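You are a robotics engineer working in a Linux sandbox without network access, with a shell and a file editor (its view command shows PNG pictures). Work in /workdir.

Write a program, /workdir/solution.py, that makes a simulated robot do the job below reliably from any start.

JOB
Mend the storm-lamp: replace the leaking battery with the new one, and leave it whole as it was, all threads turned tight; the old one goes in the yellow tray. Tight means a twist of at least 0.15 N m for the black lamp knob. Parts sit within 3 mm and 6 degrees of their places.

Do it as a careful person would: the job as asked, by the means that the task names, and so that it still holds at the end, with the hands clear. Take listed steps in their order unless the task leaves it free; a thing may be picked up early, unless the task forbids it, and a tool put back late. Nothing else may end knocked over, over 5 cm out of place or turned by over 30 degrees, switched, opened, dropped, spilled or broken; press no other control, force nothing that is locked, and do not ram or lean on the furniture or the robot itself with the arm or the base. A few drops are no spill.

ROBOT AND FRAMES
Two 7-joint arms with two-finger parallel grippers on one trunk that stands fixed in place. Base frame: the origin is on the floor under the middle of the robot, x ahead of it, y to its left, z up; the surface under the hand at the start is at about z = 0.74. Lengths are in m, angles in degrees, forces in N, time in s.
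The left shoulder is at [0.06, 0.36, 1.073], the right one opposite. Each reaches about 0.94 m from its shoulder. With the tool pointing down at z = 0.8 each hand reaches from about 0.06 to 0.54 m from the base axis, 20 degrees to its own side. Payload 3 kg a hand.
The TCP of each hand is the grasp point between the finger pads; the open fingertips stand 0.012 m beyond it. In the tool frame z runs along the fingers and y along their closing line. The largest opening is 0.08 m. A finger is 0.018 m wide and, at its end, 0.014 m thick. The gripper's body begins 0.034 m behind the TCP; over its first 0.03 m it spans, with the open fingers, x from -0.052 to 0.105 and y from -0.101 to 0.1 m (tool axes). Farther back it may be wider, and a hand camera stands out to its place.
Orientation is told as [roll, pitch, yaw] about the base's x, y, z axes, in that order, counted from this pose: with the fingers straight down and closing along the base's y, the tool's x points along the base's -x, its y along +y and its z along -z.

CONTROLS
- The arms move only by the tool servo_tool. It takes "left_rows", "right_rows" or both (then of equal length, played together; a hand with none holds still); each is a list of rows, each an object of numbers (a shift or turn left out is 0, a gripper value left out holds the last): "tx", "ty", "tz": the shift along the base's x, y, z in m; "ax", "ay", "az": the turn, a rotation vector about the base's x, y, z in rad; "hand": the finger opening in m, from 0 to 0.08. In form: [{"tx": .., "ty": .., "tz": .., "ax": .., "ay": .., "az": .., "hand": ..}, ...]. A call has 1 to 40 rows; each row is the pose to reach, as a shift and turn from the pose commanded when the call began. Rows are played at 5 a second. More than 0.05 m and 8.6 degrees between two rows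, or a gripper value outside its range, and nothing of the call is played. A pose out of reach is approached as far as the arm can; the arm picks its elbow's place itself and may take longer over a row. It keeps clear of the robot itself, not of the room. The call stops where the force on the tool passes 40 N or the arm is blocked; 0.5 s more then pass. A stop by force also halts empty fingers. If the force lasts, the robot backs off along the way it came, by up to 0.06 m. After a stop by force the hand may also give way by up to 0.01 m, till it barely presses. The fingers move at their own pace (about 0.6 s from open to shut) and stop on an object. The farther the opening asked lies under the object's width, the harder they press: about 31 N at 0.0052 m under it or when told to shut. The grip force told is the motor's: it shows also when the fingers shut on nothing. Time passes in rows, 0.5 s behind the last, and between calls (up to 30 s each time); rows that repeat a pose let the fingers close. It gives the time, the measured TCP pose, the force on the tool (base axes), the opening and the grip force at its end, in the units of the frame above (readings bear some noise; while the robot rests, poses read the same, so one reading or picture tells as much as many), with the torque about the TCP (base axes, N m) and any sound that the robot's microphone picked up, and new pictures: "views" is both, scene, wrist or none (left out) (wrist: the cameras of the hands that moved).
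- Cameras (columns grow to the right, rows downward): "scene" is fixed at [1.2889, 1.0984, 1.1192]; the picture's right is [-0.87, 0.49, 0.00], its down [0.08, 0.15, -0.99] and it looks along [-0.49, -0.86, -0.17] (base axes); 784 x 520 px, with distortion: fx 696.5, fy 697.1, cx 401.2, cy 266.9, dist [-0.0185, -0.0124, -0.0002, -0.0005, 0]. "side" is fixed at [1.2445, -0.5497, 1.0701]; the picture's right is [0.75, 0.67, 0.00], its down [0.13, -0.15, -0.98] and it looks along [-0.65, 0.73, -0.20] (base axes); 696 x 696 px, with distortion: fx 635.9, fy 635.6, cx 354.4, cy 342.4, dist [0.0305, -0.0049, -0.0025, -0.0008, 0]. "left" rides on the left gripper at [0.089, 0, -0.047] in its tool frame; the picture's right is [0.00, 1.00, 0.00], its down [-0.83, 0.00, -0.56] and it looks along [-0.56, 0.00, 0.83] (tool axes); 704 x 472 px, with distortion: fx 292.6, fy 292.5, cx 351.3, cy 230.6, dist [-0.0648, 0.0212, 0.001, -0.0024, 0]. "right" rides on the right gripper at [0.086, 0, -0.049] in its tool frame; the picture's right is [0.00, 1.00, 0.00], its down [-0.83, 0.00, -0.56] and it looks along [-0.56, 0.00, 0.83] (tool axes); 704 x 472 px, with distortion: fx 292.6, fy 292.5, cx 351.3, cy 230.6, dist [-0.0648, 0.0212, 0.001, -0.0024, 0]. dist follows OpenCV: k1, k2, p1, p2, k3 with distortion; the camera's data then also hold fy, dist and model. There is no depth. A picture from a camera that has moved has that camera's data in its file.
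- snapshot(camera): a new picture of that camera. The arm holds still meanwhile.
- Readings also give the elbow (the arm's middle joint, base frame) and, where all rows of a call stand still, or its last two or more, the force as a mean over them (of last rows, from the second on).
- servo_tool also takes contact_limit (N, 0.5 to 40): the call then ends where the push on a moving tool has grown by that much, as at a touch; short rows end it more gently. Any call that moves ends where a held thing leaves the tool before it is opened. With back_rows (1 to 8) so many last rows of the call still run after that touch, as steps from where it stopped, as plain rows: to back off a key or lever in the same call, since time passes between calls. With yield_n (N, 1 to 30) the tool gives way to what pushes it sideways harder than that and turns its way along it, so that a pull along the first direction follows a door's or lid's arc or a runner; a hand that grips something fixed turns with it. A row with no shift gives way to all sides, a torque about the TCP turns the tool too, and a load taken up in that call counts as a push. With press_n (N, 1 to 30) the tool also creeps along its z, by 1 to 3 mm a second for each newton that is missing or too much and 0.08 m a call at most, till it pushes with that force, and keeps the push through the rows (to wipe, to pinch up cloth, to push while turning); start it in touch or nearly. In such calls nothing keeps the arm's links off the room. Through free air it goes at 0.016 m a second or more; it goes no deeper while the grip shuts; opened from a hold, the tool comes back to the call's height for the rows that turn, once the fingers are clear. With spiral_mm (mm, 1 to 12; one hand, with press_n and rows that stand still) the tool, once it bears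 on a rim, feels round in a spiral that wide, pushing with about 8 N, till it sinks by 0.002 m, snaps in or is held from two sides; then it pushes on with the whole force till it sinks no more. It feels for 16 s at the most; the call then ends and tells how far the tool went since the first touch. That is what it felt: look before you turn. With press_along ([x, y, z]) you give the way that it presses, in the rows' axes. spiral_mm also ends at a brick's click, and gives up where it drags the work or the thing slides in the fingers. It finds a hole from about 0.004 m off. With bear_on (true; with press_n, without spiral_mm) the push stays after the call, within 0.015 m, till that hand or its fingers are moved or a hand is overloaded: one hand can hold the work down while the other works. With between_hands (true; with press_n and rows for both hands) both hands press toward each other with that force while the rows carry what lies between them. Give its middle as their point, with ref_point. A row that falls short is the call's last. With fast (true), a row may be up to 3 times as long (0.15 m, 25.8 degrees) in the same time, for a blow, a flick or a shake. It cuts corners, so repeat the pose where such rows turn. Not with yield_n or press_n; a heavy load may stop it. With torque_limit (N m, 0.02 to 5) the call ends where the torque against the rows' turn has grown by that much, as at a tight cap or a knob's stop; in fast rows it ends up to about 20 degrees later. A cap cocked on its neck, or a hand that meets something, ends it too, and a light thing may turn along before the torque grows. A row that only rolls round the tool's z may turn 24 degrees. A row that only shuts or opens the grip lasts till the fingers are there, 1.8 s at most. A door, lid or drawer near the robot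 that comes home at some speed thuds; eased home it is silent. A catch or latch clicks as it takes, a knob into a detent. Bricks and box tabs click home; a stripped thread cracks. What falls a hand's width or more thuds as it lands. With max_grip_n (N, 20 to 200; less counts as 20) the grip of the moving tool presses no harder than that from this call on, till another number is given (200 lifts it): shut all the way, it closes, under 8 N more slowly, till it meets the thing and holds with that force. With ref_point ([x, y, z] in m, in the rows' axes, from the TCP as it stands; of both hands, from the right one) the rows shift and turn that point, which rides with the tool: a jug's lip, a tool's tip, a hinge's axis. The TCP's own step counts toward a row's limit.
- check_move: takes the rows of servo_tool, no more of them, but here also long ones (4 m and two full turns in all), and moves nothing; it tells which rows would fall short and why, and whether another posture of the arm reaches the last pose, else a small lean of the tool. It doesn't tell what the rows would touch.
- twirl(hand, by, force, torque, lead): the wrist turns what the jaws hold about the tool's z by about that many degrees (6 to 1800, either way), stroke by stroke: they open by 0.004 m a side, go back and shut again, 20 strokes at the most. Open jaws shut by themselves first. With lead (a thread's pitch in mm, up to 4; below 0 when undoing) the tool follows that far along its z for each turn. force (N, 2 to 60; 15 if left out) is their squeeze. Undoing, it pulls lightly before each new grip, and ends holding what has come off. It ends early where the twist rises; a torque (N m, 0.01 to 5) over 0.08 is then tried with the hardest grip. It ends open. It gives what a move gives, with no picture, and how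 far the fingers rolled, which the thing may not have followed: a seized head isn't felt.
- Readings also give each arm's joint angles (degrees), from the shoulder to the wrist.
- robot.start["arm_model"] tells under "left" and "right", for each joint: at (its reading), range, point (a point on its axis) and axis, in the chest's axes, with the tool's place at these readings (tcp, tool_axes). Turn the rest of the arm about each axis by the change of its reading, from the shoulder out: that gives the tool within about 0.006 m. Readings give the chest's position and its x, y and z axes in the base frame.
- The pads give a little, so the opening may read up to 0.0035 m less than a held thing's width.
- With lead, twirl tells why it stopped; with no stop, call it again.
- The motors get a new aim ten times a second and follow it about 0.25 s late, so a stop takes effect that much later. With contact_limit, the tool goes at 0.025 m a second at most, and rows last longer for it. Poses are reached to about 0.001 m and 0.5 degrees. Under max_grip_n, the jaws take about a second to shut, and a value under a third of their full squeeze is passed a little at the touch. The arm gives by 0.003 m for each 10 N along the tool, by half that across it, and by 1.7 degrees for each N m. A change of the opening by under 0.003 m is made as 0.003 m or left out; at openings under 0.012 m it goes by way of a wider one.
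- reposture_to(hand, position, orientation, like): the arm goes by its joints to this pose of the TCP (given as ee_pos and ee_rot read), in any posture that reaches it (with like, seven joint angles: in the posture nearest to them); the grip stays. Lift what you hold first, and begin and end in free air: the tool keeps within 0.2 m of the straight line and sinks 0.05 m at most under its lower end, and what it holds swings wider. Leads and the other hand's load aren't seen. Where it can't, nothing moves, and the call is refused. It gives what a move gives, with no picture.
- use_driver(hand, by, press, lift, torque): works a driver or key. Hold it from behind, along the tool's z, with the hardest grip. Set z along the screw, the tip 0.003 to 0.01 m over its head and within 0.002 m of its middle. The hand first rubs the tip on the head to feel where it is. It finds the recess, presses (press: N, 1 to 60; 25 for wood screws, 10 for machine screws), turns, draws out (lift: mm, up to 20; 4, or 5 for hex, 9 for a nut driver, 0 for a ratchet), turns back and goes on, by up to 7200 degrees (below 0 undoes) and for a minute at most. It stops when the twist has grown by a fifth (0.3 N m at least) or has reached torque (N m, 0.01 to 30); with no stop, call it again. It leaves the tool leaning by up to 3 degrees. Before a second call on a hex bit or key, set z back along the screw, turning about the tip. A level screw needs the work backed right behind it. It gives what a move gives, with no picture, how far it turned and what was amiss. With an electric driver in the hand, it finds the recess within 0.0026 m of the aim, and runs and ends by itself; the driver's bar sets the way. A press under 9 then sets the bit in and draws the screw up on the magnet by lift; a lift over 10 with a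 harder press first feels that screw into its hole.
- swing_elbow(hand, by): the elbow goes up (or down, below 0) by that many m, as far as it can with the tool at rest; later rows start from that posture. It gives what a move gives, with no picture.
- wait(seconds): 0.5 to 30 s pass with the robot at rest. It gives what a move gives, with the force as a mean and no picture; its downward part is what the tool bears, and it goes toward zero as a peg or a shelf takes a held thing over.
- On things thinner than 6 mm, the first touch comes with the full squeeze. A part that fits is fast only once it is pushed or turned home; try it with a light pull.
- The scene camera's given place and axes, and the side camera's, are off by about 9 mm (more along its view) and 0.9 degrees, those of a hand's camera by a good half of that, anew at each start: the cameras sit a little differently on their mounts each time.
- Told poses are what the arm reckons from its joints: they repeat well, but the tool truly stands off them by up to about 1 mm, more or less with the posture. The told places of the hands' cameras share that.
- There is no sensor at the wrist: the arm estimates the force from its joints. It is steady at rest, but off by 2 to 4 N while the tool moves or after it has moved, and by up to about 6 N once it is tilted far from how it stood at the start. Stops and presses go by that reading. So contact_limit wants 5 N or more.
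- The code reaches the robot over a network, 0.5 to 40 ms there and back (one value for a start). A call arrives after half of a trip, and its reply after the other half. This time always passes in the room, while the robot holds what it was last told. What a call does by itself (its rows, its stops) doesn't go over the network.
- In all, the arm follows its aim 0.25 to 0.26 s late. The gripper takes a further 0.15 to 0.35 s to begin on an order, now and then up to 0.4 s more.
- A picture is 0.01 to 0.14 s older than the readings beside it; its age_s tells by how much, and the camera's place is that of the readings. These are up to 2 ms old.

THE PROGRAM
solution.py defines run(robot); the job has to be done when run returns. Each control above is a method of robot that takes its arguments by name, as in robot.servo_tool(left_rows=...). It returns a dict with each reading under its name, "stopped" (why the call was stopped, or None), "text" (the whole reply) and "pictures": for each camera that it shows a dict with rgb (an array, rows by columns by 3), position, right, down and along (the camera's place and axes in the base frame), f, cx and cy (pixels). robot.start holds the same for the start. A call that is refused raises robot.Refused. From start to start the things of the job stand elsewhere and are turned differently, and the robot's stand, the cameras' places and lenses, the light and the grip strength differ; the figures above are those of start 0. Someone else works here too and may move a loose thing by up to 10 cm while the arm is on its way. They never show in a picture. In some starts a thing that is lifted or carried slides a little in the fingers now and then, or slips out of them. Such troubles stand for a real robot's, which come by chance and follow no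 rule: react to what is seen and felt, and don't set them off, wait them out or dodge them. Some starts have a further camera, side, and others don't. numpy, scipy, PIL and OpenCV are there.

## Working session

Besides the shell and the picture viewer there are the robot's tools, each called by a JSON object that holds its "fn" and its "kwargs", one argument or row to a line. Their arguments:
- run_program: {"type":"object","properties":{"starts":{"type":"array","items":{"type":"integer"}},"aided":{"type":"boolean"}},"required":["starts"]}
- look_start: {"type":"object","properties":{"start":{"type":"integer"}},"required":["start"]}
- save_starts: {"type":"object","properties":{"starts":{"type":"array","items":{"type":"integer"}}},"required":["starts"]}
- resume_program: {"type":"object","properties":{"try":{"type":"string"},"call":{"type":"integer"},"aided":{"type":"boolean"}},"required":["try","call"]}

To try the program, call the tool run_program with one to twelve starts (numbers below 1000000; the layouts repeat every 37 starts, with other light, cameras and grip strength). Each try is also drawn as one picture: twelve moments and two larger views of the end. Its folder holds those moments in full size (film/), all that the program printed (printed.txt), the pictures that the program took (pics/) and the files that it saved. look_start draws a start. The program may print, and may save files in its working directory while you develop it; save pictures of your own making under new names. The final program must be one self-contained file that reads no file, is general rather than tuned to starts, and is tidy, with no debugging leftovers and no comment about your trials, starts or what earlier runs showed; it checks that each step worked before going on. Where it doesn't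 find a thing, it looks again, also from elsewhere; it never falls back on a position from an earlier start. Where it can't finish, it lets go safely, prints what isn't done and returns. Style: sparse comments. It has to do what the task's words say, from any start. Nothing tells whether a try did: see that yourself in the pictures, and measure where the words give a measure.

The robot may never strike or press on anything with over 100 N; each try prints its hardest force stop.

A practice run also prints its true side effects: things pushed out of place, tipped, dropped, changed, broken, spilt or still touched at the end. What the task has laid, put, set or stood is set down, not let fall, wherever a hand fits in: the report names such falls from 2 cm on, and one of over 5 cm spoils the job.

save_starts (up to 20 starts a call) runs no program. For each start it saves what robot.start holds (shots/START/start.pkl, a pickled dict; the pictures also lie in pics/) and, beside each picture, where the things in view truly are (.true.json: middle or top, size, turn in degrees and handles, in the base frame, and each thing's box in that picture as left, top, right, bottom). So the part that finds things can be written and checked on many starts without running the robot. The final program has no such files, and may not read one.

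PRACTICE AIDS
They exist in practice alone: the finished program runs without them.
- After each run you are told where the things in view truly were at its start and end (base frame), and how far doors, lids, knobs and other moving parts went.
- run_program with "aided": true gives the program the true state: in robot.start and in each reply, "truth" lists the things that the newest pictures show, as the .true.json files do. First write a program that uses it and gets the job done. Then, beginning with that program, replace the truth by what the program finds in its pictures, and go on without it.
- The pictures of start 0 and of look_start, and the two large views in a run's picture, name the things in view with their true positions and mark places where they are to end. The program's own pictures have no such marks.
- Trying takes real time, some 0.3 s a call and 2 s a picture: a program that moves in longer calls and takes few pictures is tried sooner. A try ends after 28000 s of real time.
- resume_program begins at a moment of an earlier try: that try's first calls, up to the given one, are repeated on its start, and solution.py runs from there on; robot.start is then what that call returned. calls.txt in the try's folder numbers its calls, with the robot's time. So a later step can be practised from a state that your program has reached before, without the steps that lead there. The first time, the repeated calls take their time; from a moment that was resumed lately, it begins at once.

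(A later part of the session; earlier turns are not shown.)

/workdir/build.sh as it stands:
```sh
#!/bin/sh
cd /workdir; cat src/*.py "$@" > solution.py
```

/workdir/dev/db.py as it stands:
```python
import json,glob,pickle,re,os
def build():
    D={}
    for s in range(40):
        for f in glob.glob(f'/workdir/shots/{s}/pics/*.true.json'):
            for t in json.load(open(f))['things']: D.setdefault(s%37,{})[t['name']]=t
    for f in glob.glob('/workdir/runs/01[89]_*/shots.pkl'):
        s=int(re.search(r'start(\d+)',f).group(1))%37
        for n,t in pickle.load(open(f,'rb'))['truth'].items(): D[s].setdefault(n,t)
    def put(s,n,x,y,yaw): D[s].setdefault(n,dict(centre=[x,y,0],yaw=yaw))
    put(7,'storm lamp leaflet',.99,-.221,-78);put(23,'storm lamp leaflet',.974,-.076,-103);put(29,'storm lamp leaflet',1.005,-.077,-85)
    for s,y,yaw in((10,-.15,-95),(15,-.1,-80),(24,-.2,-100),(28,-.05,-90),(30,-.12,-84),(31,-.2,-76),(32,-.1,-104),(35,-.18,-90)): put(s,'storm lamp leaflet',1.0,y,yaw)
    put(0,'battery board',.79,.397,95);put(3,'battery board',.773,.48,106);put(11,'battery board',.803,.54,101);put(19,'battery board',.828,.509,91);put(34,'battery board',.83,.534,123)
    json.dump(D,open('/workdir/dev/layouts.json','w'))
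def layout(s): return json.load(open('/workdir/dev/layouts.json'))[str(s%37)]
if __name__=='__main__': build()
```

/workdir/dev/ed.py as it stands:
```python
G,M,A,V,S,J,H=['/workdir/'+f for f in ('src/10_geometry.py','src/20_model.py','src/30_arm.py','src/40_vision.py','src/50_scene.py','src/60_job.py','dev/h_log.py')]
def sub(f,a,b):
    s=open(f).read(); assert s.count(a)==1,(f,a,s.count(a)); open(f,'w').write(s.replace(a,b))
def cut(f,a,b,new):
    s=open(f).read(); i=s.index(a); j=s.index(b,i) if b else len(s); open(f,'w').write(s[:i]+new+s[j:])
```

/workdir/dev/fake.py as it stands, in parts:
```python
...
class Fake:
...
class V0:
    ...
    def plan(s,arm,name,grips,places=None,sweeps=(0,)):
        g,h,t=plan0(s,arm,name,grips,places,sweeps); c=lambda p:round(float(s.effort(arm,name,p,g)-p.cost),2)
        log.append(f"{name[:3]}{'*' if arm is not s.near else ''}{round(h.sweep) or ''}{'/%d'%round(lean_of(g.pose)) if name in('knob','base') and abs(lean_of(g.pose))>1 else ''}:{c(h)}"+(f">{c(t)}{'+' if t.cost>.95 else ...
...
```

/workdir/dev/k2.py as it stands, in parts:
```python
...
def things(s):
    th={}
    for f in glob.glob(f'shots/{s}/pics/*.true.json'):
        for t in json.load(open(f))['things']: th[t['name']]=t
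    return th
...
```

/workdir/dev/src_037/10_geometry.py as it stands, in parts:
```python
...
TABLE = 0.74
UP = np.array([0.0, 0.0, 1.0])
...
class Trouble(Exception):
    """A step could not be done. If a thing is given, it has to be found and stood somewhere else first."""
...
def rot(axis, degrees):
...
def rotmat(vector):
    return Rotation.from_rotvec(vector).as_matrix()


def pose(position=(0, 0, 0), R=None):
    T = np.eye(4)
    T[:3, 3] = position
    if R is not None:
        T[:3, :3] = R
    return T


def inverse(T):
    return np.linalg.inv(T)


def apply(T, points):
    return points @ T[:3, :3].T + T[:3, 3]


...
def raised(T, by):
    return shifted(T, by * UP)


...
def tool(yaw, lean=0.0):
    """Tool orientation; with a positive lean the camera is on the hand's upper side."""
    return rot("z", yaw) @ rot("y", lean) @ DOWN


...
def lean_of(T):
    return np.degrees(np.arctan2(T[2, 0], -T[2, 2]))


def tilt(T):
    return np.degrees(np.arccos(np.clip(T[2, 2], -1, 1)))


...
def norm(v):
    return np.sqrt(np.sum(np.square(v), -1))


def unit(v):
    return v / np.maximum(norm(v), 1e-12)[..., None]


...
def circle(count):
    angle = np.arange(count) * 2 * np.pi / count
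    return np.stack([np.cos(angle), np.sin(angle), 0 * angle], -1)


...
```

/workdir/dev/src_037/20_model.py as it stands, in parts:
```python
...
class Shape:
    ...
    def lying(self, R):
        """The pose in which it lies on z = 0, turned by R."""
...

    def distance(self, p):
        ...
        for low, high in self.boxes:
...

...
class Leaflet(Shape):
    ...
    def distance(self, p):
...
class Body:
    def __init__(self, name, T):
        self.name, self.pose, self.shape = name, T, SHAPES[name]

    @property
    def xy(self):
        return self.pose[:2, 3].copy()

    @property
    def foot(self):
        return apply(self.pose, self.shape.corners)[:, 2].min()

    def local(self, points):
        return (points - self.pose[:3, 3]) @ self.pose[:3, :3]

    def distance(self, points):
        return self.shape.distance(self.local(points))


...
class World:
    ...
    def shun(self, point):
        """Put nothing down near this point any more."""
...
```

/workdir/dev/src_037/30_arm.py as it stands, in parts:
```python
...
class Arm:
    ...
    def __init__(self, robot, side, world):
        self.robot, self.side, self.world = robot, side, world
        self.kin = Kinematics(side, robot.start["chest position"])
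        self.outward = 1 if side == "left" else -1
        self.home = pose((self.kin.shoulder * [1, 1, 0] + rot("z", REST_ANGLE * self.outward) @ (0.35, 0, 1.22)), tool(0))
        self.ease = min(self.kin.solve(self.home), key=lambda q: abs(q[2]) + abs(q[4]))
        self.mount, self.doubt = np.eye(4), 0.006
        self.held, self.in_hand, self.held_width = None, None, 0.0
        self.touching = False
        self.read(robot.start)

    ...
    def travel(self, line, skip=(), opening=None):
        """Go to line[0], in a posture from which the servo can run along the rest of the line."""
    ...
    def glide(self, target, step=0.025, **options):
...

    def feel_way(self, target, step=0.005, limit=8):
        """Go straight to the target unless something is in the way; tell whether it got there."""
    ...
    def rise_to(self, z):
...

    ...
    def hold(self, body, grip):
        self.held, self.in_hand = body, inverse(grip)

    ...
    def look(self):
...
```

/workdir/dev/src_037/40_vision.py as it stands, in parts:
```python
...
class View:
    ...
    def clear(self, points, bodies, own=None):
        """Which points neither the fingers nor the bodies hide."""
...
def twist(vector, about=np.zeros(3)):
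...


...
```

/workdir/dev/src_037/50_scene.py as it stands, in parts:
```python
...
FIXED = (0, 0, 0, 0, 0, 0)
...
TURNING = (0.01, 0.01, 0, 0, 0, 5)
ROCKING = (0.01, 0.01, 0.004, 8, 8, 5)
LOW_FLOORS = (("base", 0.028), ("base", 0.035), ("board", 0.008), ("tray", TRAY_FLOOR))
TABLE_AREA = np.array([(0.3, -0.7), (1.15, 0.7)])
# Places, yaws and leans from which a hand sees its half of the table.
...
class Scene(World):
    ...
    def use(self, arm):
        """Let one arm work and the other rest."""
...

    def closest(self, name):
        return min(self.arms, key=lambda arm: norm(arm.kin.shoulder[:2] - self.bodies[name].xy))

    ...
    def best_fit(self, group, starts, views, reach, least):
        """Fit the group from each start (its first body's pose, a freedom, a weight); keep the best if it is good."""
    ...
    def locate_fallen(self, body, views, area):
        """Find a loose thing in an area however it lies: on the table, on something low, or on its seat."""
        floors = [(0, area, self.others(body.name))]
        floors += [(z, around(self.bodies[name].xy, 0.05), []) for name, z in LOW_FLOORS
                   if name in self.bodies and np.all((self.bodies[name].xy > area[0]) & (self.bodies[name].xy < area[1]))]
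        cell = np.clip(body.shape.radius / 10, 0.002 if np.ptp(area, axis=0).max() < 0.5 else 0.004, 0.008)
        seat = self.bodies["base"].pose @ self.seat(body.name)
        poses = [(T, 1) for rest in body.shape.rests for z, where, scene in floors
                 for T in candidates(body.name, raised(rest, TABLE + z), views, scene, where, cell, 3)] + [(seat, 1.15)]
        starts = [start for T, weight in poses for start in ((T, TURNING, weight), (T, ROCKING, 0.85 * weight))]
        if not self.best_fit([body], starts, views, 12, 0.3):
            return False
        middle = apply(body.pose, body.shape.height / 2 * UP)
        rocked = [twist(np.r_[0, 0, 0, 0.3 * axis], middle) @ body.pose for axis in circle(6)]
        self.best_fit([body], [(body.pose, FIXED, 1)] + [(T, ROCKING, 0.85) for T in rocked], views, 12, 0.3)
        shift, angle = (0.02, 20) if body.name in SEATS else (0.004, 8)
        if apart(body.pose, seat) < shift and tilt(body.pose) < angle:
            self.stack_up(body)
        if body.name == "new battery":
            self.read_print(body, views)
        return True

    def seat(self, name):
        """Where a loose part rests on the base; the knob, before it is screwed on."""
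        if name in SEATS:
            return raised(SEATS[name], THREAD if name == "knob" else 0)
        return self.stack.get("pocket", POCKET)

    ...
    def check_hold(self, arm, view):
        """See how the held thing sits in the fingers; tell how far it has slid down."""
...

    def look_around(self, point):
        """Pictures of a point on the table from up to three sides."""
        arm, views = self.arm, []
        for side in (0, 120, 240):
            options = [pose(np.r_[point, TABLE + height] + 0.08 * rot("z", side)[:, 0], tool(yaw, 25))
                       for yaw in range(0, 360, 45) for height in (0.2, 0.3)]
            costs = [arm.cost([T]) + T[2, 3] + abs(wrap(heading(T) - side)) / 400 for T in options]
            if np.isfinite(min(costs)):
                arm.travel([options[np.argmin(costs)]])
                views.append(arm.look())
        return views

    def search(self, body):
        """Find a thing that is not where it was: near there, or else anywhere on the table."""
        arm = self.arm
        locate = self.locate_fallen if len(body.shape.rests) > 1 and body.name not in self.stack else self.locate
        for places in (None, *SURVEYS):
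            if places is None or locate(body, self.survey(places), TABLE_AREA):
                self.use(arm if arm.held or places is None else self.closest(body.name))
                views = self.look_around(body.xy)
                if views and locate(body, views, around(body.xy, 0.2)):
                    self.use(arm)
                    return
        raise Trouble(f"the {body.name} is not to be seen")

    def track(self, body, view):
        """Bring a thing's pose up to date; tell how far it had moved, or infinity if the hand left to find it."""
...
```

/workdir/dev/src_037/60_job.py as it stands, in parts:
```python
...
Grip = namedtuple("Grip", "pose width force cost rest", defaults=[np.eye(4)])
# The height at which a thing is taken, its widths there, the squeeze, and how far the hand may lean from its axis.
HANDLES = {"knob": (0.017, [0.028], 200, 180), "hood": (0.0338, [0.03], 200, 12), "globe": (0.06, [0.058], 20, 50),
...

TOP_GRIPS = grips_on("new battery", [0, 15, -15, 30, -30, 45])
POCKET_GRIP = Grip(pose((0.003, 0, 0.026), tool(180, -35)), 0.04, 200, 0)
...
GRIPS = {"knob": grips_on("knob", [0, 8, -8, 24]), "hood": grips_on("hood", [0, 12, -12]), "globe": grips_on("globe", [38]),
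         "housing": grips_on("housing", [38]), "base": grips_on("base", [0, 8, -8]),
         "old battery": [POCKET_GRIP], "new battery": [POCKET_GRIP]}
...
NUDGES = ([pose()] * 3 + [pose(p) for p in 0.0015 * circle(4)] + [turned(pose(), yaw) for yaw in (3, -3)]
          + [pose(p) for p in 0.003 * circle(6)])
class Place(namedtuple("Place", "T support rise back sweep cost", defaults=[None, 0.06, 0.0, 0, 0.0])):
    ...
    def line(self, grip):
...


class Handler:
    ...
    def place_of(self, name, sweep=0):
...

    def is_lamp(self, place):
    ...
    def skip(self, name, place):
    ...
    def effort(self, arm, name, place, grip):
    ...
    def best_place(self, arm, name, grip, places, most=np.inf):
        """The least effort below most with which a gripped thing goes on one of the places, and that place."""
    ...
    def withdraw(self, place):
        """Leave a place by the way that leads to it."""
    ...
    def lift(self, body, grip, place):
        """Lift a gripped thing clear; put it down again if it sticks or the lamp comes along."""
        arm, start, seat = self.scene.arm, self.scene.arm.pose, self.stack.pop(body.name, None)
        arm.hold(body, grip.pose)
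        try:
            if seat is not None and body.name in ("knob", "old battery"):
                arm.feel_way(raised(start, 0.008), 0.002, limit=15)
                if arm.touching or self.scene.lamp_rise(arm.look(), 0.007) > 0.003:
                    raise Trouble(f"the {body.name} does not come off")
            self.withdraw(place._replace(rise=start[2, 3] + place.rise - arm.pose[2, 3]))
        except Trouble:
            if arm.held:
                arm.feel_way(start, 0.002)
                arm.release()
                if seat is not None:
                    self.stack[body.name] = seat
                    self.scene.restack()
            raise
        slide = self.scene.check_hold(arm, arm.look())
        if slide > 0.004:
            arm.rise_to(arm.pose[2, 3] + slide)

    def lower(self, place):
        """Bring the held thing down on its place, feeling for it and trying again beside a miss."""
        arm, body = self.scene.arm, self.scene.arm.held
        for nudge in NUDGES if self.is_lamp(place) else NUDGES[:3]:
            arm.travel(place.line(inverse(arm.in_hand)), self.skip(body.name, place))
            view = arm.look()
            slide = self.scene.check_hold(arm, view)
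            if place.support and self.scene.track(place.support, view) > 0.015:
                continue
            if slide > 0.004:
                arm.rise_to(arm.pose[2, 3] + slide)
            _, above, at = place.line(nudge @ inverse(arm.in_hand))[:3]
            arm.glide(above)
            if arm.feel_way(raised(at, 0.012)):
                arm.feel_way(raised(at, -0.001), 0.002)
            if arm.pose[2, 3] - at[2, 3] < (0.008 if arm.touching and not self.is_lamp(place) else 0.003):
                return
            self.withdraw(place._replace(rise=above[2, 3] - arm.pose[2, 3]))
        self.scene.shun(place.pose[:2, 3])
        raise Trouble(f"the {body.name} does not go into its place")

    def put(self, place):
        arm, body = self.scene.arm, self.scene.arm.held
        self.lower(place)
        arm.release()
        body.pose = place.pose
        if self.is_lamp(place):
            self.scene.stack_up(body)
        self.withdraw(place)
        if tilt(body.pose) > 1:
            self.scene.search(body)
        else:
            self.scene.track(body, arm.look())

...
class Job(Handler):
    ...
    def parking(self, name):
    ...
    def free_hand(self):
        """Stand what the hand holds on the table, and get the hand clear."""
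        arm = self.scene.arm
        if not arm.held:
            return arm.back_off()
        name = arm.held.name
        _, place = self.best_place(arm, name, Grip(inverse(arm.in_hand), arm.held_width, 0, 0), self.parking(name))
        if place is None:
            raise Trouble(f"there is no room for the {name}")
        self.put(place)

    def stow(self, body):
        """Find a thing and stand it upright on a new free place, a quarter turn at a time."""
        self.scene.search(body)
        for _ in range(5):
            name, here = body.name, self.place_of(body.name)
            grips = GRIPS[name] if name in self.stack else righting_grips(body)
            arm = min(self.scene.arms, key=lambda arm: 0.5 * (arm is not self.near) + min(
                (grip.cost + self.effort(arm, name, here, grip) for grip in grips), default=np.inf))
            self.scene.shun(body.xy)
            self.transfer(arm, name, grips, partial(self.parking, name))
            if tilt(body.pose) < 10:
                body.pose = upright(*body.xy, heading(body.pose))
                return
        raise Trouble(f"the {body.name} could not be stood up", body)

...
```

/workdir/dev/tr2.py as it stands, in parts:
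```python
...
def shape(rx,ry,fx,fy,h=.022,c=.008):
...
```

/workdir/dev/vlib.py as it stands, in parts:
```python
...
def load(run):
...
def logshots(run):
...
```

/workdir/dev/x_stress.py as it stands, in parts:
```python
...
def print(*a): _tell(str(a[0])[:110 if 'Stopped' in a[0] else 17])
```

```bash
cd /workdir/dev && cat > e44.py <<'E'
from ed import *
# --- grip kept by the arm
sub(A,"self.held, self.in_hand, self.held_width = None, None, 0.0","self.held, self.grip, self.in_hand, self.held_width = None, None, None, 0.0")
sub(A,"self.held, self.in_hand = body, inverse(grip)","self.held, self.grip, self.in_hand = body, grip, inverse(grip.pose)")
sub(J,"arm.hold(body, grip.pose)","arm.hold(body, grip)")
cut(J,"    def lower(self, place):","    def put(self, place):",'''    def way_to(self, place, nudge=np.eye(4)):
        """The held thing's way to a place: on the lamp as it is seen to sit in the hand, elsewhere only raised by its slide."""
        arm = self.scene.arm
        if self.is_lamp(place):
            return place.line(nudge @ inverse(arm.in_hand))
        meant, actual = (Body(arm.held.name, T) for T in (place.pose, place.pose @ arm.grip.pose @ arm.in_hand))
        return [raised(T, max(meant.foot - actual.foot, 0)) for T in place.line(arm.grip.pose)]

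    def lower(self, place):
        """Bring the held thing down on its place, feeling for it and trying again beside a miss."""
        arm, body = self.scene.arm, self.scene.arm.held
        for nudge in NUDGES if self.is_lamp(place) else NUDGES[:3]:
            arm.travel(self.way_to(place), self.skip(body.name, place))
            view = arm.look()
            slide = self.scene.check_hold(arm, view)
            if place.support and self.scene.track(place.support, view) > 0.015:
                continue
            if slide > 0.004:
                arm.rise_to(arm.pose[2, 3] + slide)
            _, above, at = self.way_to(place, nudge)[:3]
            arm.glide(above)
            if arm.feel_way(raised(at, 0.012)):
                arm.feel_way(raised(at, -0.001), 0.002)
            if arm.pose[2, 3] - at[2, 3] < (0.003 if self.is_lamp(place) else 0.008):
                return
            self.withdraw(place._replace(rise=above[2, 3] - arm.pose[2, 3]))
        self.scene.shun(place.pose[:2, 3])
        raise Trouble(f"the {body.name} does not go into its place")

''')
sub(J,"self.best_place(arm, name, Grip(inverse(arm.in_hand), arm.held_width, 0, 0), self.parking(name))","self.best_place(arm, name, arm.grip, self.parking(name))")
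# --- righting grips
cut(J,"# The height at which a thing is taken","TOP_GRIPS =",'''ALL_ROUND = range(-180, 180, 10)
# The height at which a thing is taken, its widths there, the squeeze, and the leans from its axis that leave the hand room.
HANDLES = {"knob": (0.017, [0.028], 200, ALL_ROUND), "hood": (0.0338, [0.03], 200, (-10, 0, 10)),
           "globe": (0.06, [0.058], 20, range(-50, 60, 10)), "housing": (0.076, [0.024], 200, range(-80, 80, 10)),
           "base": (0.168, [0.006], 200, (0,)),
           "old battery": (0.021, [0.04, 0.026], 200, ALL_ROUND), "new battery": (0.021, [0.04, 0.026], 200, ALL_ROUND)}
END_GRIPS = [Grip(pose(0.017 * UP, rot("z", yaw) @ rot("x", side) @ tool(0)), 0.034, 200, 0)
             for yaw in ALL_ROUND for side in (90, -90)]
LOWEST_GRIP = 0.018


def grips_on(name, leans):
    height, widths, force, _ = HANDLES[name]
    return [Grip(pose(height * UP, tool(yaw, lean)), width, force, abs(lean - leans[0]) / (60 if len(widths) == 1 else 200))
            for lean in leans for yaw, width in zip(range(0, 360, 15 if len(widths) == 1 else 90), itertools.cycle(widths))]


def righting_grips(body):
    """Grips from above on a thing however it lies.

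    A turn about the closing line stands it up, or nearer to that; failing that, it is moved as it lies.
    """
    grips, tipped, boxy = [], tilt(body.pose), bool(body.shape.boxes)
    for grip, higher in itertools.product(grips_on(body.name, HANDLES[body.name][3]) + END_GRIPS * boxy, (0, 0.009)):
        at, own = body.pose @ grip.pose, lean_of(grip.pose)
        by = body.foot + LOWEST_GRIP + higher - at[2, 3]
        if abs(at[2, 1]) > 0.45 or not -50 < lean_of(at) < 56 or higher and by < 0:
            continue
        held = inverse(body.pose) @ raised(at, max(by, 0))
        slant = np.clip(own, -31, 50) - own
        if abs(slant) < max(23, tipped - 70) and abs(held[2, 1]) < 0.5:
            rest, cost = body.shape.lying(rotmat(np.radians(slant) * held[:3, 1])), abs(slant) / 50
        else:
            rest, cost = body.shape.lying(body.pose[:3, :3]), 3
        grips.append(grip._replace(pose=held, cost=cost + 40 * higher + abs(lean_of(at)) / 150 + abs(at[2, 1]),
                                   rest=raised(rest, max(LOWEST_GRIP - (rest @ held)[2, 3], 0))))
    return grips


''')
cut(J,"    def stow(self, body):","            self.scene.shun(body.xy)",'''    def stow(self, body):
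        """Find a thing and stand it upright on a new free place, a quarter turn at a time."""
        name = body.name
        self.scene.use(self.scene.closest(name))
        self.scene.search(body)
        for _ in range(5):
            here, grips = self.place_of(name), GRIPS[name] if name in self.stack else righting_grips(body)
            arm = min(self.scene.by_distance(name), key=lambda arm: 0.5 * (arm is not self.near) + min(
                (grip.cost + self.effort(arm, name, here, grip) for grip in grips), default=np.inf))
''')
cut(S,"    def closest(self, name):","    @property",'''    def by_distance(self, name):
        return sorted(self.arms, key=lambda arm: norm(arm.kin.shoulder[:2] - self.bodies[name].xy))

    def closest(self, name):
        return self.by_distance(name)[0]

''')
# --- oblique views
cut(S,"    def look_around(self, point):","    def search(self",'''    def look_around(self, point):
        """Pictures of a point on the table from above and from three sides, as far as the arm gets there."""
        arm, views, point = self.arm, [], np.r_[point, TABLE]
        inward = unit((arm.kin.shoulder - point) * [1, 1, 0])
        for way in (UP, *(UP + 0.65 * rot("z", side) @ inward for side in (110, 0, -110))):
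            options = []
            for yaw, lean, height in itertools.product(range(0, 360, 30), (0, 25), (0.24, 0.33)):
                R = tool(yaw, lean)
                aim = -unit(way) @ R @ CAMERA_AXIS
                if aim > 0.85:
                    T = pose(point + height * way - R @ CAMERA, R)
                    options.append((arm.cost([T]) + 2 * height - aim, T))
            cost, T = min(options, key=lambda option: option[0])
            if cost < np.inf:
                arm.travel([T])
                views.append(arm.look())
        return views

''')
sub(S,"TABLE_AREA = np","CAMERA, CAMERA_AXIS = np.array([0.088, 0, -0.048]), np.array([-0.56, 0, 0.83])\nTABLE_AREA = np")
# --- a thing only leans where something is near
cut(S,"        starts = [start for T, weight in poses","        shift, angle",'''        starts = [(T, TURNING, weight) for T, weight in poses]
        starts += [(T, ROCKING, 0.85 * weight) for T, weight in poses if self.may_lean(body, T)]
        if not self.best_fit([body], starts, views, 12, 0.3):
            return False
        if self.may_lean(body, body.pose):
            middle = apply(body.pose, body.shape.height / 2 * UP)
            rocked = [twist(np.r_[0, 0, 0, 0.3 * axis], middle) @ body.pose for axis in circle(6)]
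            self.best_fit([body], [(body.pose, FIXED, 1)] + [(T, ROCKING, 0.85) for T in rocked], views, 12, 0.3)
''')
sub(S,"    def seat(self, name):",'''    def may_lean(self, body, T):
        return self.distance(apply(T, body.shape.skin), ("table", body.name)).min() < 0.008

    def seat(self, name):''')
E
python e44.py && cat > e.py <<'E'
from vlib import *
import fake,zlib
def job_at(run,shot,n):
    g=logshots(run); sh=g.d[shot]; st=pickle.load(open(f'/workdir/runs/{run}/log.pkl','rb'))['states']; d=pickle.loads(st[max(st)][2])
    R=fake.Fake(n); job=Job(R); R.job=job; sc=job.scene; vars(sc).update(d['scene']); job.reserved=d['reserved']
    job.things.update({k:Body(k,T) for k,T in sh['bodies'].items()}); job.stack.clear(); job.stack.update(sh['stack']); job.near=sc.closest('base'); return job
if __name__=='__main__':
  for run,shot,name,n in (('037_start44',166,'housing',44),('037_start47',71,'new battery',47),('037_start44',131,'new battery',44)):
    job=job_at(run,shot,n); b=job.things[name]; print(run,name,b.pose[:3,3],tilt(b.pose),{k:v.xy for k,v in job.things.items()}); t0=time.time()
    grips=righting_grips(b); here=job.place_of(name)
    for arm in job.scene.by_distance(name):
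        print(arm.side,len(grips),sorted([(round(float(g.cost+job.effort(arm,name,here,g)),2),round(lean_of(b.pose@g.pose)),g.width,round(1000*((b.pose@g.pose)[2,3]-TABLE))) for g in grips])[:6])
        job.scene.arm=arm
        try: g,h,t=job.plan(arm,name,grips,job.parking(name)); print('  plan',lean_of(g.pose),t.pose[:3,3],tilt(t.pose),time.time()-t0)
        except Trouble as e: print('  ',e,time.time()-t0)
E
cp e.py jb.py; python jb.py
```

```text
037_start44 housing [ 0.54 -0.39  0.81] 123.99999999999997 {'base': array([ 0.69, -0.14]), 'leaflet': array([ 0.99, -0.22]), 'tray': array([0.76, 0.11]), 'board': array([ 0.76, -0.5 ]), 'new battery': array([ 0.7 , -0.15]), 'housing': array([ 0.54, -0.39]), 'globe': array([ 0.62, -0.4 ]), 'hood': array([ 0.52, -0.16]), 'knob': array([ 0.59, -0.28]), 'pocket': array([ 0.7 , -0.15]), 'old battery': array([0.76, 0.12])}
right 16 [(inf, 44, 0.024, 24), (inf, 44, 0.024, 27), (inf, 45, 0.024, 24), (inf, 45, 0.024, 24), (inf, 45, 0.024, 27), (inf, 45, 0.024, 27)]
   the right arm can't move the housing where it has to go 0.05386805534362793
left 16 [(inf, 44, 0.024, 24), (inf, 44, 0.024, 27), (inf, 45, 0.024, 24), (inf, 45, 0.024, 24), (inf, 45, 0.024, 27), (inf, 45, 0.024, 27)]
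   the left arm can't move the housing where it has to go 0.07677888870239258
037_start47 new battery [ 0.81 -0.32  0.75] 90.00000000000001 {'base': array([ 0.76, -0.12]), 'leaflet': array([ 1.1 , -0.16]), 'tray': array([0.76, 0.18]), 'board': array([ 0.78, -0.43]), 'new battery': array([ 0.81, -0.32]), 'housing': array([ 0.62, -0.56]), 'globe': array([ 0.64, -0.38]), 'hood': array([ 0.6 , -0.24]), 'knob': array([ 0.74, -0.26]), 'pocket': array([ 0.73, -0.12]), 'old battery': array([0.76, 0.18])}
right 86 [(1.29, -20, 0.04, 18), (1.49, -20, 0.04, 27), (3.59, -10, 0.034, 18), (3.59, 0, 0.034, 18), (3.59, 0, 0.04, 18), (3.59, 0, 0.04, 18)]
  plan 70.0 [0.64 0.02 0.74] 20.00000000000001 0.7757833003997803
left 86 [(inf, -50, 0.034, 18), (inf, -50, 0.034, 18), (inf, -50, 0.034, 27), (inf, -50, 0.034, 27), (inf, -50, 0.04, 18), (inf, -50, 0.04, 27)]
   the left arm can't move the new battery where it has to go 0.8272459506988525
037_start44 new battery [ 0.72 -0.31  0.75] 90.47406865724336 {'base': array([ 0.69, -0.13]), 'leaflet': array([ 0.99, -0.22]), 'tray': array([0.76, 0.11]), 'board': array([ 0.76, -0.5 ]), 'new battery': array([ 0.72, -0.31]), 'housing': array([ 0.58, -0.56]), 'globe': array([ 0.62, -0.4 ]), 'hood': array([ 0.52, -0.16]), 'knob': array([ 0.59, -0.28]), 'pocket': array([ 0.7 , -0.15]), 'old battery': array([0.76, 0.12])}
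right 84 [(1.18, -20, 0.04, 25), (1.22, -30, 0.04, 25), (3.31, 14, 0.034, 16), (3.31, 24, 0.034, 16), (3.32, -4, 0.034, 16), (3.32, 4, 0.034, 16)]
  plan 70.0 [0.6  0.02 0.74] 20.00000000000001 0.7011356353759766
left 84 [(inf, -50, 0.04, 16), (inf, -50, 0.04, 25), (inf, -46, 0.034, 16), (inf, -46, 0.034, 25), (inf, -44, 0.034, 16), (inf, -44, 0.034, 25)]
   the left arm can't move the new battery where it has to go 0.7520751953125
```

```bash
cd /workdir/dev && python - <<'E'
from ed import *
sub(J,"by = body.foot + LOWEST_GRIP + higher - at[2, 3]","by = max(body.foot, TABLE) + LOWEST_GRIP + higher - at[2, 3]")
E
python fake.py 1 12 2>&1 | cut -c1-400; cd .. && ./build.sh dev/h_log.py
```

```text
1 ok 345 calls 20 s [3, 2, 1, 0, 0, 1, 4, 1, 1, 1, 0, 1, 1, 3, 0] [] 
      kno270:0.4 kno270:0.4 kno:0.47>0.03 hoo:0.03>0.03 glo:0.13>0.04 hou:0.31>0.0 bas-80:0.21 old:0.17>0.41 old*:0.28>0.59 new:0.11>0.2 new:0.67>0.17 bas80:0.21 hou:0.1>0.36 glo:0.05>0.17 hoo:0.04>0.05 kno:0.03>0.09 kno-270:0.47
12 ok 349 calls 20 s [3, 2, 1, 0, 0, 1, 3, 2, 1, 1, 0, 1, 1, 1, 1] [] 
      kno270:0.53 kno270:0.53 kno:0.6>0.18 hoo:0.16>0.02 glo:0.16>0.06 hou:0.34>0.06 bas80:0.35 old:0.13>0.15+ old*:0.16>0.62 new:0.42>0.27 new:0.37>0.13 bas-80:0.35 hou:0.1>0.38 glo:0.08>0.17 hoo:0.02>0.21 kno:0.11>0.23 kno-270:0.6
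```

{"fn": "run_program", "kwargs": {
  "starts": [148,149,150,151,152,153,154,155,156,157,158,159],
  "aided": true
}}

```text
start 148: the program ran to its end; ended at 883 s after 569 calls; force stops 0; side effects: none; picture: runs/038_start148/film.png
truly, at the start (base frame, m): storm lamp base middle [0.756, 0.13, 0.831], turned 61.0 degrees; new battery middle [0.736, 0.371, 0.762], turned 80.0 degrees; red lamp housing middle [0.756, 0.13, 0.816], turned 61.0 degrees; frosted lamp globe middle [0.756, 0.13, 0.845], turned 61.0 degrees; red lamp hood middle [0.756, 0.13, 0.893], turned 61.0 degrees; black lamp knob middle [0.756, 0.13, 0.923], turned 61.0 degrees; scrap top [0.764, -0.155, 0.744], turned 61.0 degrees; storm lamp leaflet middle [0.486, 0.135, 0.873], turned 95.0 degrees; small orange t-shirt middle [0.588, -0.246, 0.773], its own corners (two of the hem, then the upper outer ends) [[0.653, -0.24, 0.741], [0.605, -0.244, 0.741], [0.555, -0.146, 0.741], [0.642, -0.319, 0.741]], the middle of its top edge [0.508, -0.233, 0.742], 19% lying open; yellow tray middle [0.764, -0.155, 0.751], turned 61.0 degrees; battery board middle [0.79, 0.397, 0.744], turned 95.0 degrees
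truly, at the end (base frame, m): storm lamp base middle [0.76, 0.13, 0.831], turned 57.0 degrees; new battery middle [0.774, 0.15, 0.783], turned 57.0 degrees; red lamp housing middle [0.76, 0.13, 0.816], turned 57.0 degrees; frosted lamp globe middle [0.761, 0.13, 0.845], turned 57.0 degrees; red lamp hood middle [0.76, 0.13, 0.893], turned 57.0 degrees; black lamp knob middle [0.76, 0.13, 0.923], turned -72.0 degrees; leaking battery middle [0.762, -0.154, 0.761], turned -89.0 degrees; scrap top [0.764, -0.155, 0.744], turned 61.0 degrees
[562 873s] tight 0.18 0.09. 0.23 0.25. 0.27. 0.30. 0.38.
[569 883s] The lamp is whole
[569 883s] end cpu 53

start 149: the program ran to its end; ended at 481 s after 280 calls; force stops 0; side effects: none; picture: runs/038_start149/film.png
truly, at the start (base frame, m): storm lamp base middle [0.765, 0.169, 0.831], turned 157.0 degrees; new battery middle [0.724, 0.32, 0.757], turned 49.0 degrees; red lamp housing middle [0.765, 0.169, 0.816], turned 157.0 degrees; frosted lamp globe middle [0.765, 0.169, 0.845], turned 157.0 degrees; red lamp hood middle [0.765, 0.169, 0.893], turned 157.0 degrees; black lamp knob middle [0.765, 0.169, 0.923], turned 157.0 degrees; scrap top [0.765, -0.222, 0.744], turned 80.0 degrees; small orange t-shirt middle [0.588, -0.296, 0.773], its own corners (two of the hem, then the upper outer ends) [[0.653, -0.29, 0.741], [0.605, -0.294, 0.741], [0.555, -0.196, 0.741], [0.642, -0.369, 0.741]], the middle of its top edge [0.508, -0.283, 0.742], 19% lying open; storm lamp leaflet middle [0.546, 0.057, 0.873], turned 85.0 degrees; yellow tray middle [0.765, -0.222, 0.751], turned 80.0 degrees
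truly, at the end (base frame, m): storm lamp base middle [0.767, 0.167, 0.831], turned 78.0 degrees; new battery middle [0.724, 0.32, 0.757], turned 49.0 degrees; red lamp housing middle [0.479, 0.361, 0.79], turned -158.0 degrees; frosted lamp globe middle [0.54, 0.462, 0.777], turned 158.0 degrees; red lamp hood middle [0.7, 0.481, 0.757], turned 158.0 degrees; black lamp knob middle [0.62, 0.381, 0.752], turned 109.0 degrees; leaking battery middle [0.778, 0.189, 0.79], turned 79.0 degrees; scrap top [0.765, -0.222, 0.744], turned 80.0 degrees
[232 391s] TROUBLE putting the old battery in the tray : the old battery slipped out of the fingers <  [0.77, 0.19, 0.84]
[246 417s] #50 fallen True 4 old battery [ 0.1 -1.  -0.6] yaw -1 tilt 72.6/71 False [(137, 0.86)] cpu 4
[246 417s] TROUBLE putting the old battery in the tray : the left arm can't move the old battery where it has to go <  [0.78, 0.28, 0.93]
[260 443s] #54 fallen True 4 old battery [-0.1 -0.8 -0.7] yaw 1 tilt 74.8/71 False [(147, 0.89)] cpu 5
[260 443s] TROUBLE putting the old battery in the tray : the left arm can't move the old battery where it has to go <  [0.8, 0.24, 0.93]
[274 468s] #58 fallen True 4 old battery [ 0.1 -0.9 -0.5] yaw 1 tilt 73.1/71 False [(146, 0.9)] cpu 4
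[274 468s] TROUBLE putting the old battery in the tray : the left arm can't move the old battery where it has to go <  [0.8, 0.24, 0.93]
[280 481s] Stopped because the left arm can't move the old battery where it has to go. Not done: putting the old battery 
[280 481s] end cpu 46

start 150: the program ran to its end; ended at 984 s after 649 calls; force stops 0; side effects: none; picture: runs/038_start150/film.png
truly, at the start (base frame, m): storm lamp base middle [0.833, 0.165, 0.831], turned 108.0 degrees; new battery middle [0.761, 0.295, 0.757], turned -1.0 degrees; red lamp housing middle [0.833, 0.165, 0.816], turned 108.0 degrees; frosted lamp globe middle [0.833, 0.165, 0.845], turned 108.0 degrees; red lamp hood middle [0.833, 0.165, 0.893], turned 108.0 degrees; black lamp knob middle [0.833, 0.165, 0.923], turned 108.0 degrees; scrap top [0.83, -0.161, 0.744], turned 107.0 degrees; small orange t-shirt middle [0.588, -0.246, 0.773], its own corners (two of the hem, then the upper outer ends) [[0.653, -0.24, 0.741], [0.605, -0.244, 0.741], [0.555, -0.146, 0.741], [0.642, -0.319, 0.741]], the middle of its top edge [0.508, -0.233, 0.742], 19% lying open; storm lamp leaflet middle [0.572, 0.126, 0.873], turned 89.0 degrees; yellow tray middle [0.83, -0.161, 0.751], turned 107.0 degrees; battery board middle [0.806, 0.442, 0.744], turned 80.0 degrees
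truly, at the end (base frame, m): storm lamp base middle [0.837, 0.167, 0.831], turned 100.0 degrees; new battery middle [0.833, 0.19, 0.783], turned 100.0 degrees; red lamp housing middle [0.837, 0.167, 0.816], turned 100.0 degrees; frosted lamp globe middle [0.838, 0.167, 0.845], turned 102.0 degrees; red lamp hood middle [0.837, 0.167, 0.893], turned 101.0 degrees; black lamp knob middle [0.837, 0.167, 0.923], turned -24.0 degrees; leaking battery middle [0.831, -0.162, 0.761], turned 166.0 degrees; scrap top [0.83, -0.161, 0.744], turned 107.0 degrees
[642 972s] tight 0.29. 0.31. 0.29. 0.18. 0.26. 0.20. 0.25.
[649 984s] The lamp is whole
[649 984s] end cpu 57

start 151: the program ran to its end; ended at 825 s after 528 calls; force stops 0; side effects: none; picture: runs/038_start151/film.png
truly, at the start (base frame, m): storm lamp base middle [0.776, 0.103, 0.831], turned 100.0 degrees; new battery middle [0.721, 0.542, 0.762], turned 28.0 degrees; red lamp housing middle [0.776, 0.103, 0.816], turned 100.0 degrees; frosted lamp globe middle [0.776, 0.103, 0.845], turned 100.0 degrees; red lamp hood middle [0.776, 0.103, 0.893], turned 100.0 degrees; black lamp knob middle [0.776, 0.103, 0.923], turned 100.0 degrees; scrap top [0.838, -0.077, 0.744], turned 104.0 degrees; storm lamp leaflet middle [0.561, 0.201, 0.873], turned 88.0 degrees; small orange t-shirt middle [0.588, -0.146, 0.773], its own corners (two of the hem, then the upper outer ends) [[0.653, -0.14, 0.741], [0.605, -0.144, 0.741], [0.555, -0.046, 0.741], [0.642, -0.219, 0.741]], the middle of its top edge [0.508, -0.133, 0.742], 19% lying open; yellow tray middle [0.838, -0.077, 0.751], turned 104.0 degrees
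truly, at the end (base frame, m): storm lamp base middle [0.778, 0.104, 0.831], turned 97.0 degrees; new battery middle [0.775, 0.128, 0.783], turned 97.0 degrees; red lamp housing middle [0.777, 0.104, 0.816], turned 96.0 degrees; frosted lamp globe middle [0.778, 0.104, 0.845], turned 96.0 degrees; red lamp hood middle [0.778, 0.104, 0.893], turned 96.0 degrees; black lamp knob middle [0.778, 0.104, 0.923], turned -34.0 degrees; leaking battery middle [0.838, -0.076, 0.761], turned -137.0 degrees; scrap top [0.838, -0.077, 0.744], turned 104.0 degrees
[521 815s] tight 0.33 0.20. 0.27. 0.27. 0.35. 0.27. 0.30.
[528 825s] The lamp is whole
[528 825s] end cpu 47

start 152: the program ran to its end; ended at 835 s after 523 calls; force stops 0; side effects: none; picture: runs/038_start152/film.png
truly, at the start (base frame, m): storm lamp base middle [0.689, 0.227, 0.831], turned 95.0 degrees; new battery middle [0.737, 0.442, 0.762], turned 113.0 degrees; red lamp housing middle [0.689, 0.227, 0.816], turned 95.0 degrees; frosted lamp globe middle [0.689, 0.227, 0.845], turned 95.0 degrees; red lamp hood middle [0.689, 0.227, 0.893], turned 95.0 degrees; black lamp knob middle [0.689, 0.227, 0.923], turned 95.0 degrees; scrap top [0.768, -0.141, 0.744], turned 110.0 degrees; storm lamp leaflet middle [0.5, 0.189, 0.873], turned 88.0 degrees; small orange t-shirt middle [0.588, -0.246, 0.773], its own corners (two of the hem, then the upper outer ends) [[0.653, -0.24, 0.741], [0.605, -0.244, 0.741], [0.555, -0.146, 0.741], [0.642, -0.319, 0.741]], the middle of its top edge [0.508, -0.233, 0.742], 19% lying open
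truly, at the end (base frame, m): storm lamp base middle [0.691, 0.229, 0.831], turned 90.0 degrees; new battery middle [0.692, 0.254, 0.783], turned 90.0 degrees; red lamp housing middle [0.692, 0.229, 0.816], turned 87.0 degrees; frosted lamp globe middle [0.692, 0.229, 0.845], turned 95.0 degrees; red lamp hood middle [0.691, 0.23, 0.893], turned 83.0 degrees; black lamp knob middle [0.691, 0.229, 0.923], turned -33.0 degrees; leaking battery middle [0.77, -0.142, 0.761], turned 170.0 degrees; scrap top [0.768, -0.141, 0.744], turned 110.0 degrees
[516 824s] tight 0.08 0.20 0.30. 0.36. 0.31. 0.41.
[523 835s] The lamp is whole
[523 835s] end cpu 51

start 153: the program ran to its end; ended at 941 s after 627 calls; force stops 0; side effects: none; picture: runs/038_start153/film.png
truly, at the start (base frame, m): storm lamp base middle [0.816, 0.254, 0.831], turned 101.0 degrees; new battery middle [0.845, 0.403, 0.762], turned -138.0 degrees; red lamp housing middle [0.816, 0.254, 0.816], turned 101.0 degrees; frosted lamp globe middle [0.816, 0.254, 0.845], turned 101.0 degrees; red lamp hood middle [0.816, 0.254, 0.893], turned 101.0 degrees; black lamp knob middle [0.816, 0.254, 0.923], turned 101.0 degrees; scrap top [0.829, -0.077, 0.744], turned 98.0 degrees; storm lamp leaflet middle [0.615, 0.325, 0.873], turned 87.0 degrees; small orange t-shirt middle [0.638, -0.146, 0.773], its own corners (two of the hem, then the upper outer ends) [[0.703, -0.14, 0.741], [0.655, -0.144, 0.741], [0.605, -0.046, 0.741], [0.692, -0.219, 0.741]], the middle of its top edge [0.558, -0.133, 0.742], 19% lying open; yellow tray middle [0.829, -0.077, 0.751], turned 98.0 degrees
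truly, at the end (base frame, m): storm lamp base middle [0.817, 0.257, 0.831], turned 95.0 degrees; new battery middle [0.815, 0.281, 0.783], turned 95.0 degrees; red lamp housing middle [0.817, 0.258, 0.816], turned 94.0 degrees; frosted lamp globe middle [0.817, 0.259, 0.845], turned 95.0 degrees; red lamp hood middle [0.817, 0.258, 0.893], turned 96.0 degrees; black lamp knob middle [0.817, 0.257, 0.923], turned -34.0 degrees; leaking battery middle [0.83, -0.074, 0.761], turned 68.0 degrees; scrap top [0.829, -0.077, 0.744], turned 98.0 degrees
[620 929s] tight 0.08 0.40 0.23. 0.27. 0.33. 0.33.
[627 940s] The lamp is whole
[627 940s] end cpu 58

start 154: the program ran to its end; ended at 827 s after 538 calls; force stops 0; side effects: none; picture: runs/038_start154/film.png
truly, at the start (base frame, m): storm lamp base middle [0.759, 0.147, 0.831], turned 111.0 degrees; new battery middle [0.861, 0.323, 0.757], turned 74.0 degrees; red lamp housing middle [0.759, 0.147, 0.816], turned 111.0 degrees; frosted lamp globe middle [0.759, 0.147, 0.845], turned 111.0 degrees; red lamp hood middle [0.759, 0.147, 0.893], turned 111.0 degrees; black lamp knob middle [0.759, 0.147, 0.923], turned 111.0 degrees; scrap top [0.812, -0.148, 0.744], turned 103.0 degrees; storm lamp leaflet middle [0.552, 0.157, 0.873], turned 85.0 degrees; small orange t-shirt middle [0.588, -0.246, 0.773], its own corners (two of the hem, then the upper outer ends) [[0.653, -0.24, 0.741], [0.605, -0.244, 0.741], [0.555, -0.146, 0.741], [0.642, -0.319, 0.741]], the middle of its top edge [0.508, -0.233, 0.742], 19% lying open; yellow tray middle [0.812, -0.148, 0.751], turned 103.0 degrees
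truly, at the end (base frame, m): storm lamp base middle [0.762, 0.149, 0.831], turned 108.0 degrees; new battery middle [0.755, 0.173, 0.783], turned 108.0 degrees; red lamp housing middle [0.761, 0.149, 0.816], turned 108.0 degrees; frosted lamp globe middle [0.762, 0.15, 0.845], turned 108.0 degrees; red lamp hood middle [0.761, 0.15, 0.893], turned 108.0 degrees; black lamp knob middle [0.762, 0.149, 0.923], turned -17.0 degrees; leaking battery middle [0.811, -0.148, 0.761], turned 117.0 degrees; scrap top [0.812, -0.148, 0.744], turned 103.0 degrees
[531 816s] tight 0.17 0.20. 0.27. 0.26. 0.36. 0.39.
[538 827s] The lamp is whole
[538 827s] end cpu 48

start 155: the program ran to its end; ended at 892 s after 553 calls; force stops 0; side effects: none; picture: runs/038_start155/film.png
truly, at the start (base frame, m): storm lamp base middle [0.691, -0.135, 0.831], turned -57.0 degrees; new battery middle [0.818, -0.344, 0.757], turned 2.0 degrees; red lamp housing middle [0.691, -0.135, 0.816], turned -57.0 degrees; frosted lamp globe middle [0.691, -0.135, 0.845], turned -57.0 degrees; red lamp hood middle [0.691, -0.135, 0.893], turned -57.0 degrees; black lamp knob middle [0.691, -0.135, 0.923], turned -57.0 degrees; scrap top [0.759, 0.115, 0.744], turned -100.0 degrees; yellow tray middle [0.759, 0.115, 0.751], turned -100.0 degrees; battery board middle [0.76, -0.5, 0.744], turned -51.0 degrees
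truly, at the end (base frame, m): storm lamp base middle [0.694, -0.133, 0.831], turned -54.0 degrees; new battery middle [0.709, -0.153, 0.783], turned -54.0 degrees; red lamp housing middle [0.695, -0.133, 0.816], turned -55.0 degrees; frosted lamp globe middle [0.695, -0.133, 0.845], turned -54.0 degrees; red lamp hood middle [0.694, -0.133, 0.893], turned -56.0 degrees; black lamp knob middle [0.694, -0.133, 0.923], turned 170.0 degrees; leaking battery middle [0.76, 0.115, 0.761], turned -160.0 degrees; scrap top [0.759, 0.115, 0.744], turned -100.0 degrees
[144 236s] TROUBLE taking the hood off : the hood slipped out of the fingers <  [0.69, -0.13, 0.95]
[159 256s] #30 fallen True 4 hood [-0.3 -0.3  0.5] yaw 54 tilt 0.0/0 True [(321, 0.9)] cpu 3
[547 883s] tight 0.10 0.18 0.26. 0.24. 0.35. 0.35. 0.31.
[553 892s] The lamp is whole
[553 892s] end cpu 53

start 156: the program ran to its end; ended at 830 s after 515 calls; force stops 0; side effects: none; picture: runs/038_start156/film.png
truly, at the start (base frame, m): storm lamp base middle [0.742, 0.302, 0.831], turned 99.0 degrees; new battery middle [0.87, 0.417, 0.757], turned 135.0 degrees; red lamp housing middle [0.742, 0.302, 0.816], turned 99.0 degrees; frosted lamp globe middle [0.742, 0.302, 0.845], turned 99.0 degrees; red lamp hood middle [0.742, 0.302, 0.893], turned 99.0 degrees; black lamp knob middle [0.742, 0.302, 0.923], turned 99.0 degrees; scrap top [0.79, -0.058, 0.744], turned 112.0 degrees; small orange t-shirt middle [0.588, -0.146, 0.773], its own corners (two of the hem, then the upper outer ends) [[0.653, -0.14, 0.741], [0.605, -0.144, 0.741], [0.555, -0.046, 0.741], [0.642, -0.219, 0.741]], the middle of its top edge [0.508, -0.133, 0.742], 19% lying open; yellow tray middle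 [0.79, -0.058, 0.751], turned 112.0 degrees; storm lamp leaflet middle [0.514, 0.201, 0.873], turned 98.0 degrees
truly, at the end (base frame, m): storm lamp base middle [0.743, 0.298, 0.831], turned 95.0 degrees; new battery middle [0.74, 0.322, 0.783], turned 95.0 degrees; red lamp housing middle [0.742, 0.298, 0.816], turned 94.0 degrees; frosted lamp globe middle [0.742, 0.298, 0.845], turned 97.0 degrees; red lamp hood middle [0.743, 0.299, 0.893], turned 101.0 degrees; black lamp knob middle [0.743, 0.298, 0.923], turned -28.0 degrees; leaking battery middle [0.791, -0.059, 0.761], turned -7.0 degrees; scrap top [0.79, -0.058, 0.744], turned 112.0 degrees
[180 307s] TROUBLE taking the housing off : the housing slipped out of the fingers <  [0.74, 0.3, 0.9]
[199 335s] #40 fallen True 4 housing [-1.2 -0.6  0. ] yaw -100 tilt 0.0/0 True [(540, 0.83)] cpu 6
[508 820s] tight -0.14 0.07 0.27 0.31. 0.34. 0.44. 0.42.
[515 830s] The lamp is whole
[515 830s] end cpu 59

start 157: the program ran to its end; ended at 813 s after 514 calls; force stops 0; side effects: none; picture: runs/038_start157/film.png
truly, at the start (base frame, m): storm lamp base middle [0.719, 0.131, 0.831], turned 90.0 degrees; new battery middle [0.832, 0.47, 0.761], turned 171.0 degrees; red lamp housing middle [0.719, 0.131, 0.816], turned 90.0 degrees; frosted lamp globe middle [0.719, 0.131, 0.845], turned 90.0 degrees; red lamp hood middle [0.719, 0.131, 0.893], turned 90.0 degrees; black lamp knob middle [0.719, 0.131, 0.923], turned 90.0 degrees; scrap top [0.782, -0.101, 0.744], turned 107.0 degrees; storm lamp leaflet middle [0.488, 0.294, 0.873], turned 94.0 degrees; small orange t-shirt middle [0.588, -0.146, 0.773], its own corners (two of the hem, then the upper outer ends)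 [[0.653, -0.14, 0.741], [0.605, -0.144, 0.741], [0.555, -0.046, 0.741], [0.642, -0.219, 0.741]], the middle of its top edge [0.508, -0.133, 0.742], 19% lying open; yellow tray middle [0.782, -0.101, 0.751], turned 107.0 degrees
truly, at the end (base frame, m): storm lamp base middle [0.723, 0.133, 0.831], turned 85.0 degrees; new battery middle [0.726, 0.157, 0.783], turned 85.0 degrees; red lamp housing middle [0.724, 0.134, 0.816], turned 87.0 degrees; frosted lamp globe middle [0.725, 0.134, 0.845], turned 88.0 degrees; red lamp hood middle [0.724, 0.133, 0.893], turned 87.0 degrees; black lamp knob middle [0.723, 0.133, 0.923], turned -36.0 degrees; leaking battery middle [0.783, -0.099, 0.761], turned 167.0 degrees; scrap top [0.782, -0.101, 0.744], turned 107.0 degrees
[508 804s] tight 0.21 0.25. 0.10. 0.31. 0.31. 0.42. 0.41.
[514 813s] The lamp is whole
[514 813s] end cpu 48

start 158: the program ran to its end; ended at 894 s after 603 calls; force stops 0; side effects: none; picture: runs/038_start158/film.png
truly, at the start (base frame, m): storm lamp base middle [0.757, -0.124, 0.831], turned -65.0 degrees; new battery middle [0.81, -0.358, 0.761], turned 25.0 degrees; red lamp housing middle [0.757, -0.124, 0.816], turned -65.0 degrees; frosted lamp globe middle [0.757, -0.124, 0.845], turned -65.0 degrees; red lamp hood middle [0.757, -0.124, 0.893], turned -65.0 degrees; black lamp knob middle [0.757, -0.124, 0.923], turned -65.0 degrees; scrap top [0.76, 0.178, 0.744], turned -124.0 degrees
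truly, at the end (base frame, m): storm lamp base middle [0.76, -0.122, 0.831], turned -66.0 degrees; new battery middle [0.77, -0.144, 0.783], turned -66.0 degrees; red lamp housing middle [0.761, -0.123, 0.816], turned -66.0 degrees; frosted lamp globe middle [0.761, -0.123, 0.845], turned -66.0 degrees; red lamp hood middle [0.761, -0.123, 0.893], turned -61.0 degrees; black lamp knob middle [0.76, -0.122, 0.923], turned 168.0 degrees; leaking battery middle [0.76, 0.179, 0.761], turned 117.0 degrees; scrap top [0.76, 0.178, 0.744], turned -124.0 degrees
[252 399s] #52 hold [ 0.9 -0.4 -8.4] [-0.   0.9 -0. ] old battery [ 0.1 -0.5  2. ] yaw 0 tilt 0.9/0 [(50, 0.47), (62, 0.72), (43, 0.55), (42, 0.5), (37, 0.48)]
[596 882s] tight 0.05 0.32 0.26. 0.34. 0.38. 0.46.
[603 894s] The lamp is whole
[603 894s] end cpu 52

start 159: the program ran to its end; ended at 964 s after 625 calls; force stops 0; side effects: none; picture: runs/038_start159/film.png
truly, at the start (base frame, m): storm lamp base middle [0.82, 0.202, 0.831], turned 46.0 degrees; new battery middle [0.833, 0.407, 0.757], turned -159.0 degrees; red lamp housing middle [0.82, 0.202, 0.816], turned 46.0 degrees; frosted lamp globe middle [0.82, 0.202, 0.845], turned 46.0 degrees; red lamp hood middle [0.82, 0.202, 0.893], turned 46.0 degrees; black lamp knob middle [0.82, 0.202, 0.923], turned 46.0 degrees; scrap top [0.823, -0.082, 0.744], turned 105.0 degrees; small orange t-shirt middle [0.588, -0.146, 0.773], its own corners (two of the hem, then the upper outer ends) [[0.653, -0.14, 0.741], [0.605, -0.144, 0.741], [0.555, -0.046, 0.741], [0.642, -0.219, 0.741]], the middle of its top edge [0.508, -0.133, 0.742], 19% lying open; storm lamp leaflet middle [0.583, 0.205, 0.873], turned 78.0 degrees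; yellow tray middle [0.823, -0.082, 0.751], turned 105.0 degrees; battery board middle [0.803, 0.54, 0.744], turned 101.0 degrees
truly, at the end (base frame, m): storm lamp base middle [0.827, 0.204, 0.831], turned 38.0 degrees; new battery middle [0.846, 0.218, 0.783], turned 38.0 degrees; red lamp housing middle [0.827, 0.204, 0.816], turned 38.0 degrees; frosted lamp globe middle [0.827, 0.203, 0.845], turned 37.0 degrees; red lamp hood middle [0.827, 0.204, 0.893], turned 37.0 degrees; black lamp knob middle [0.827, 0.204, 0.923], turned -108.0 degrees; leaking battery middle [0.823, -0.082, 0.761], turned -135.0 degrees; scrap top [0.823, -0.083, 0.744], turned 105.0 degrees
[617 949s] tight 0.25. 0.11. 0.45 0.47. 0.44. 0.46. 0.45.
[625 964s] The lamp is whole
[625 964s] end cpu 55
```

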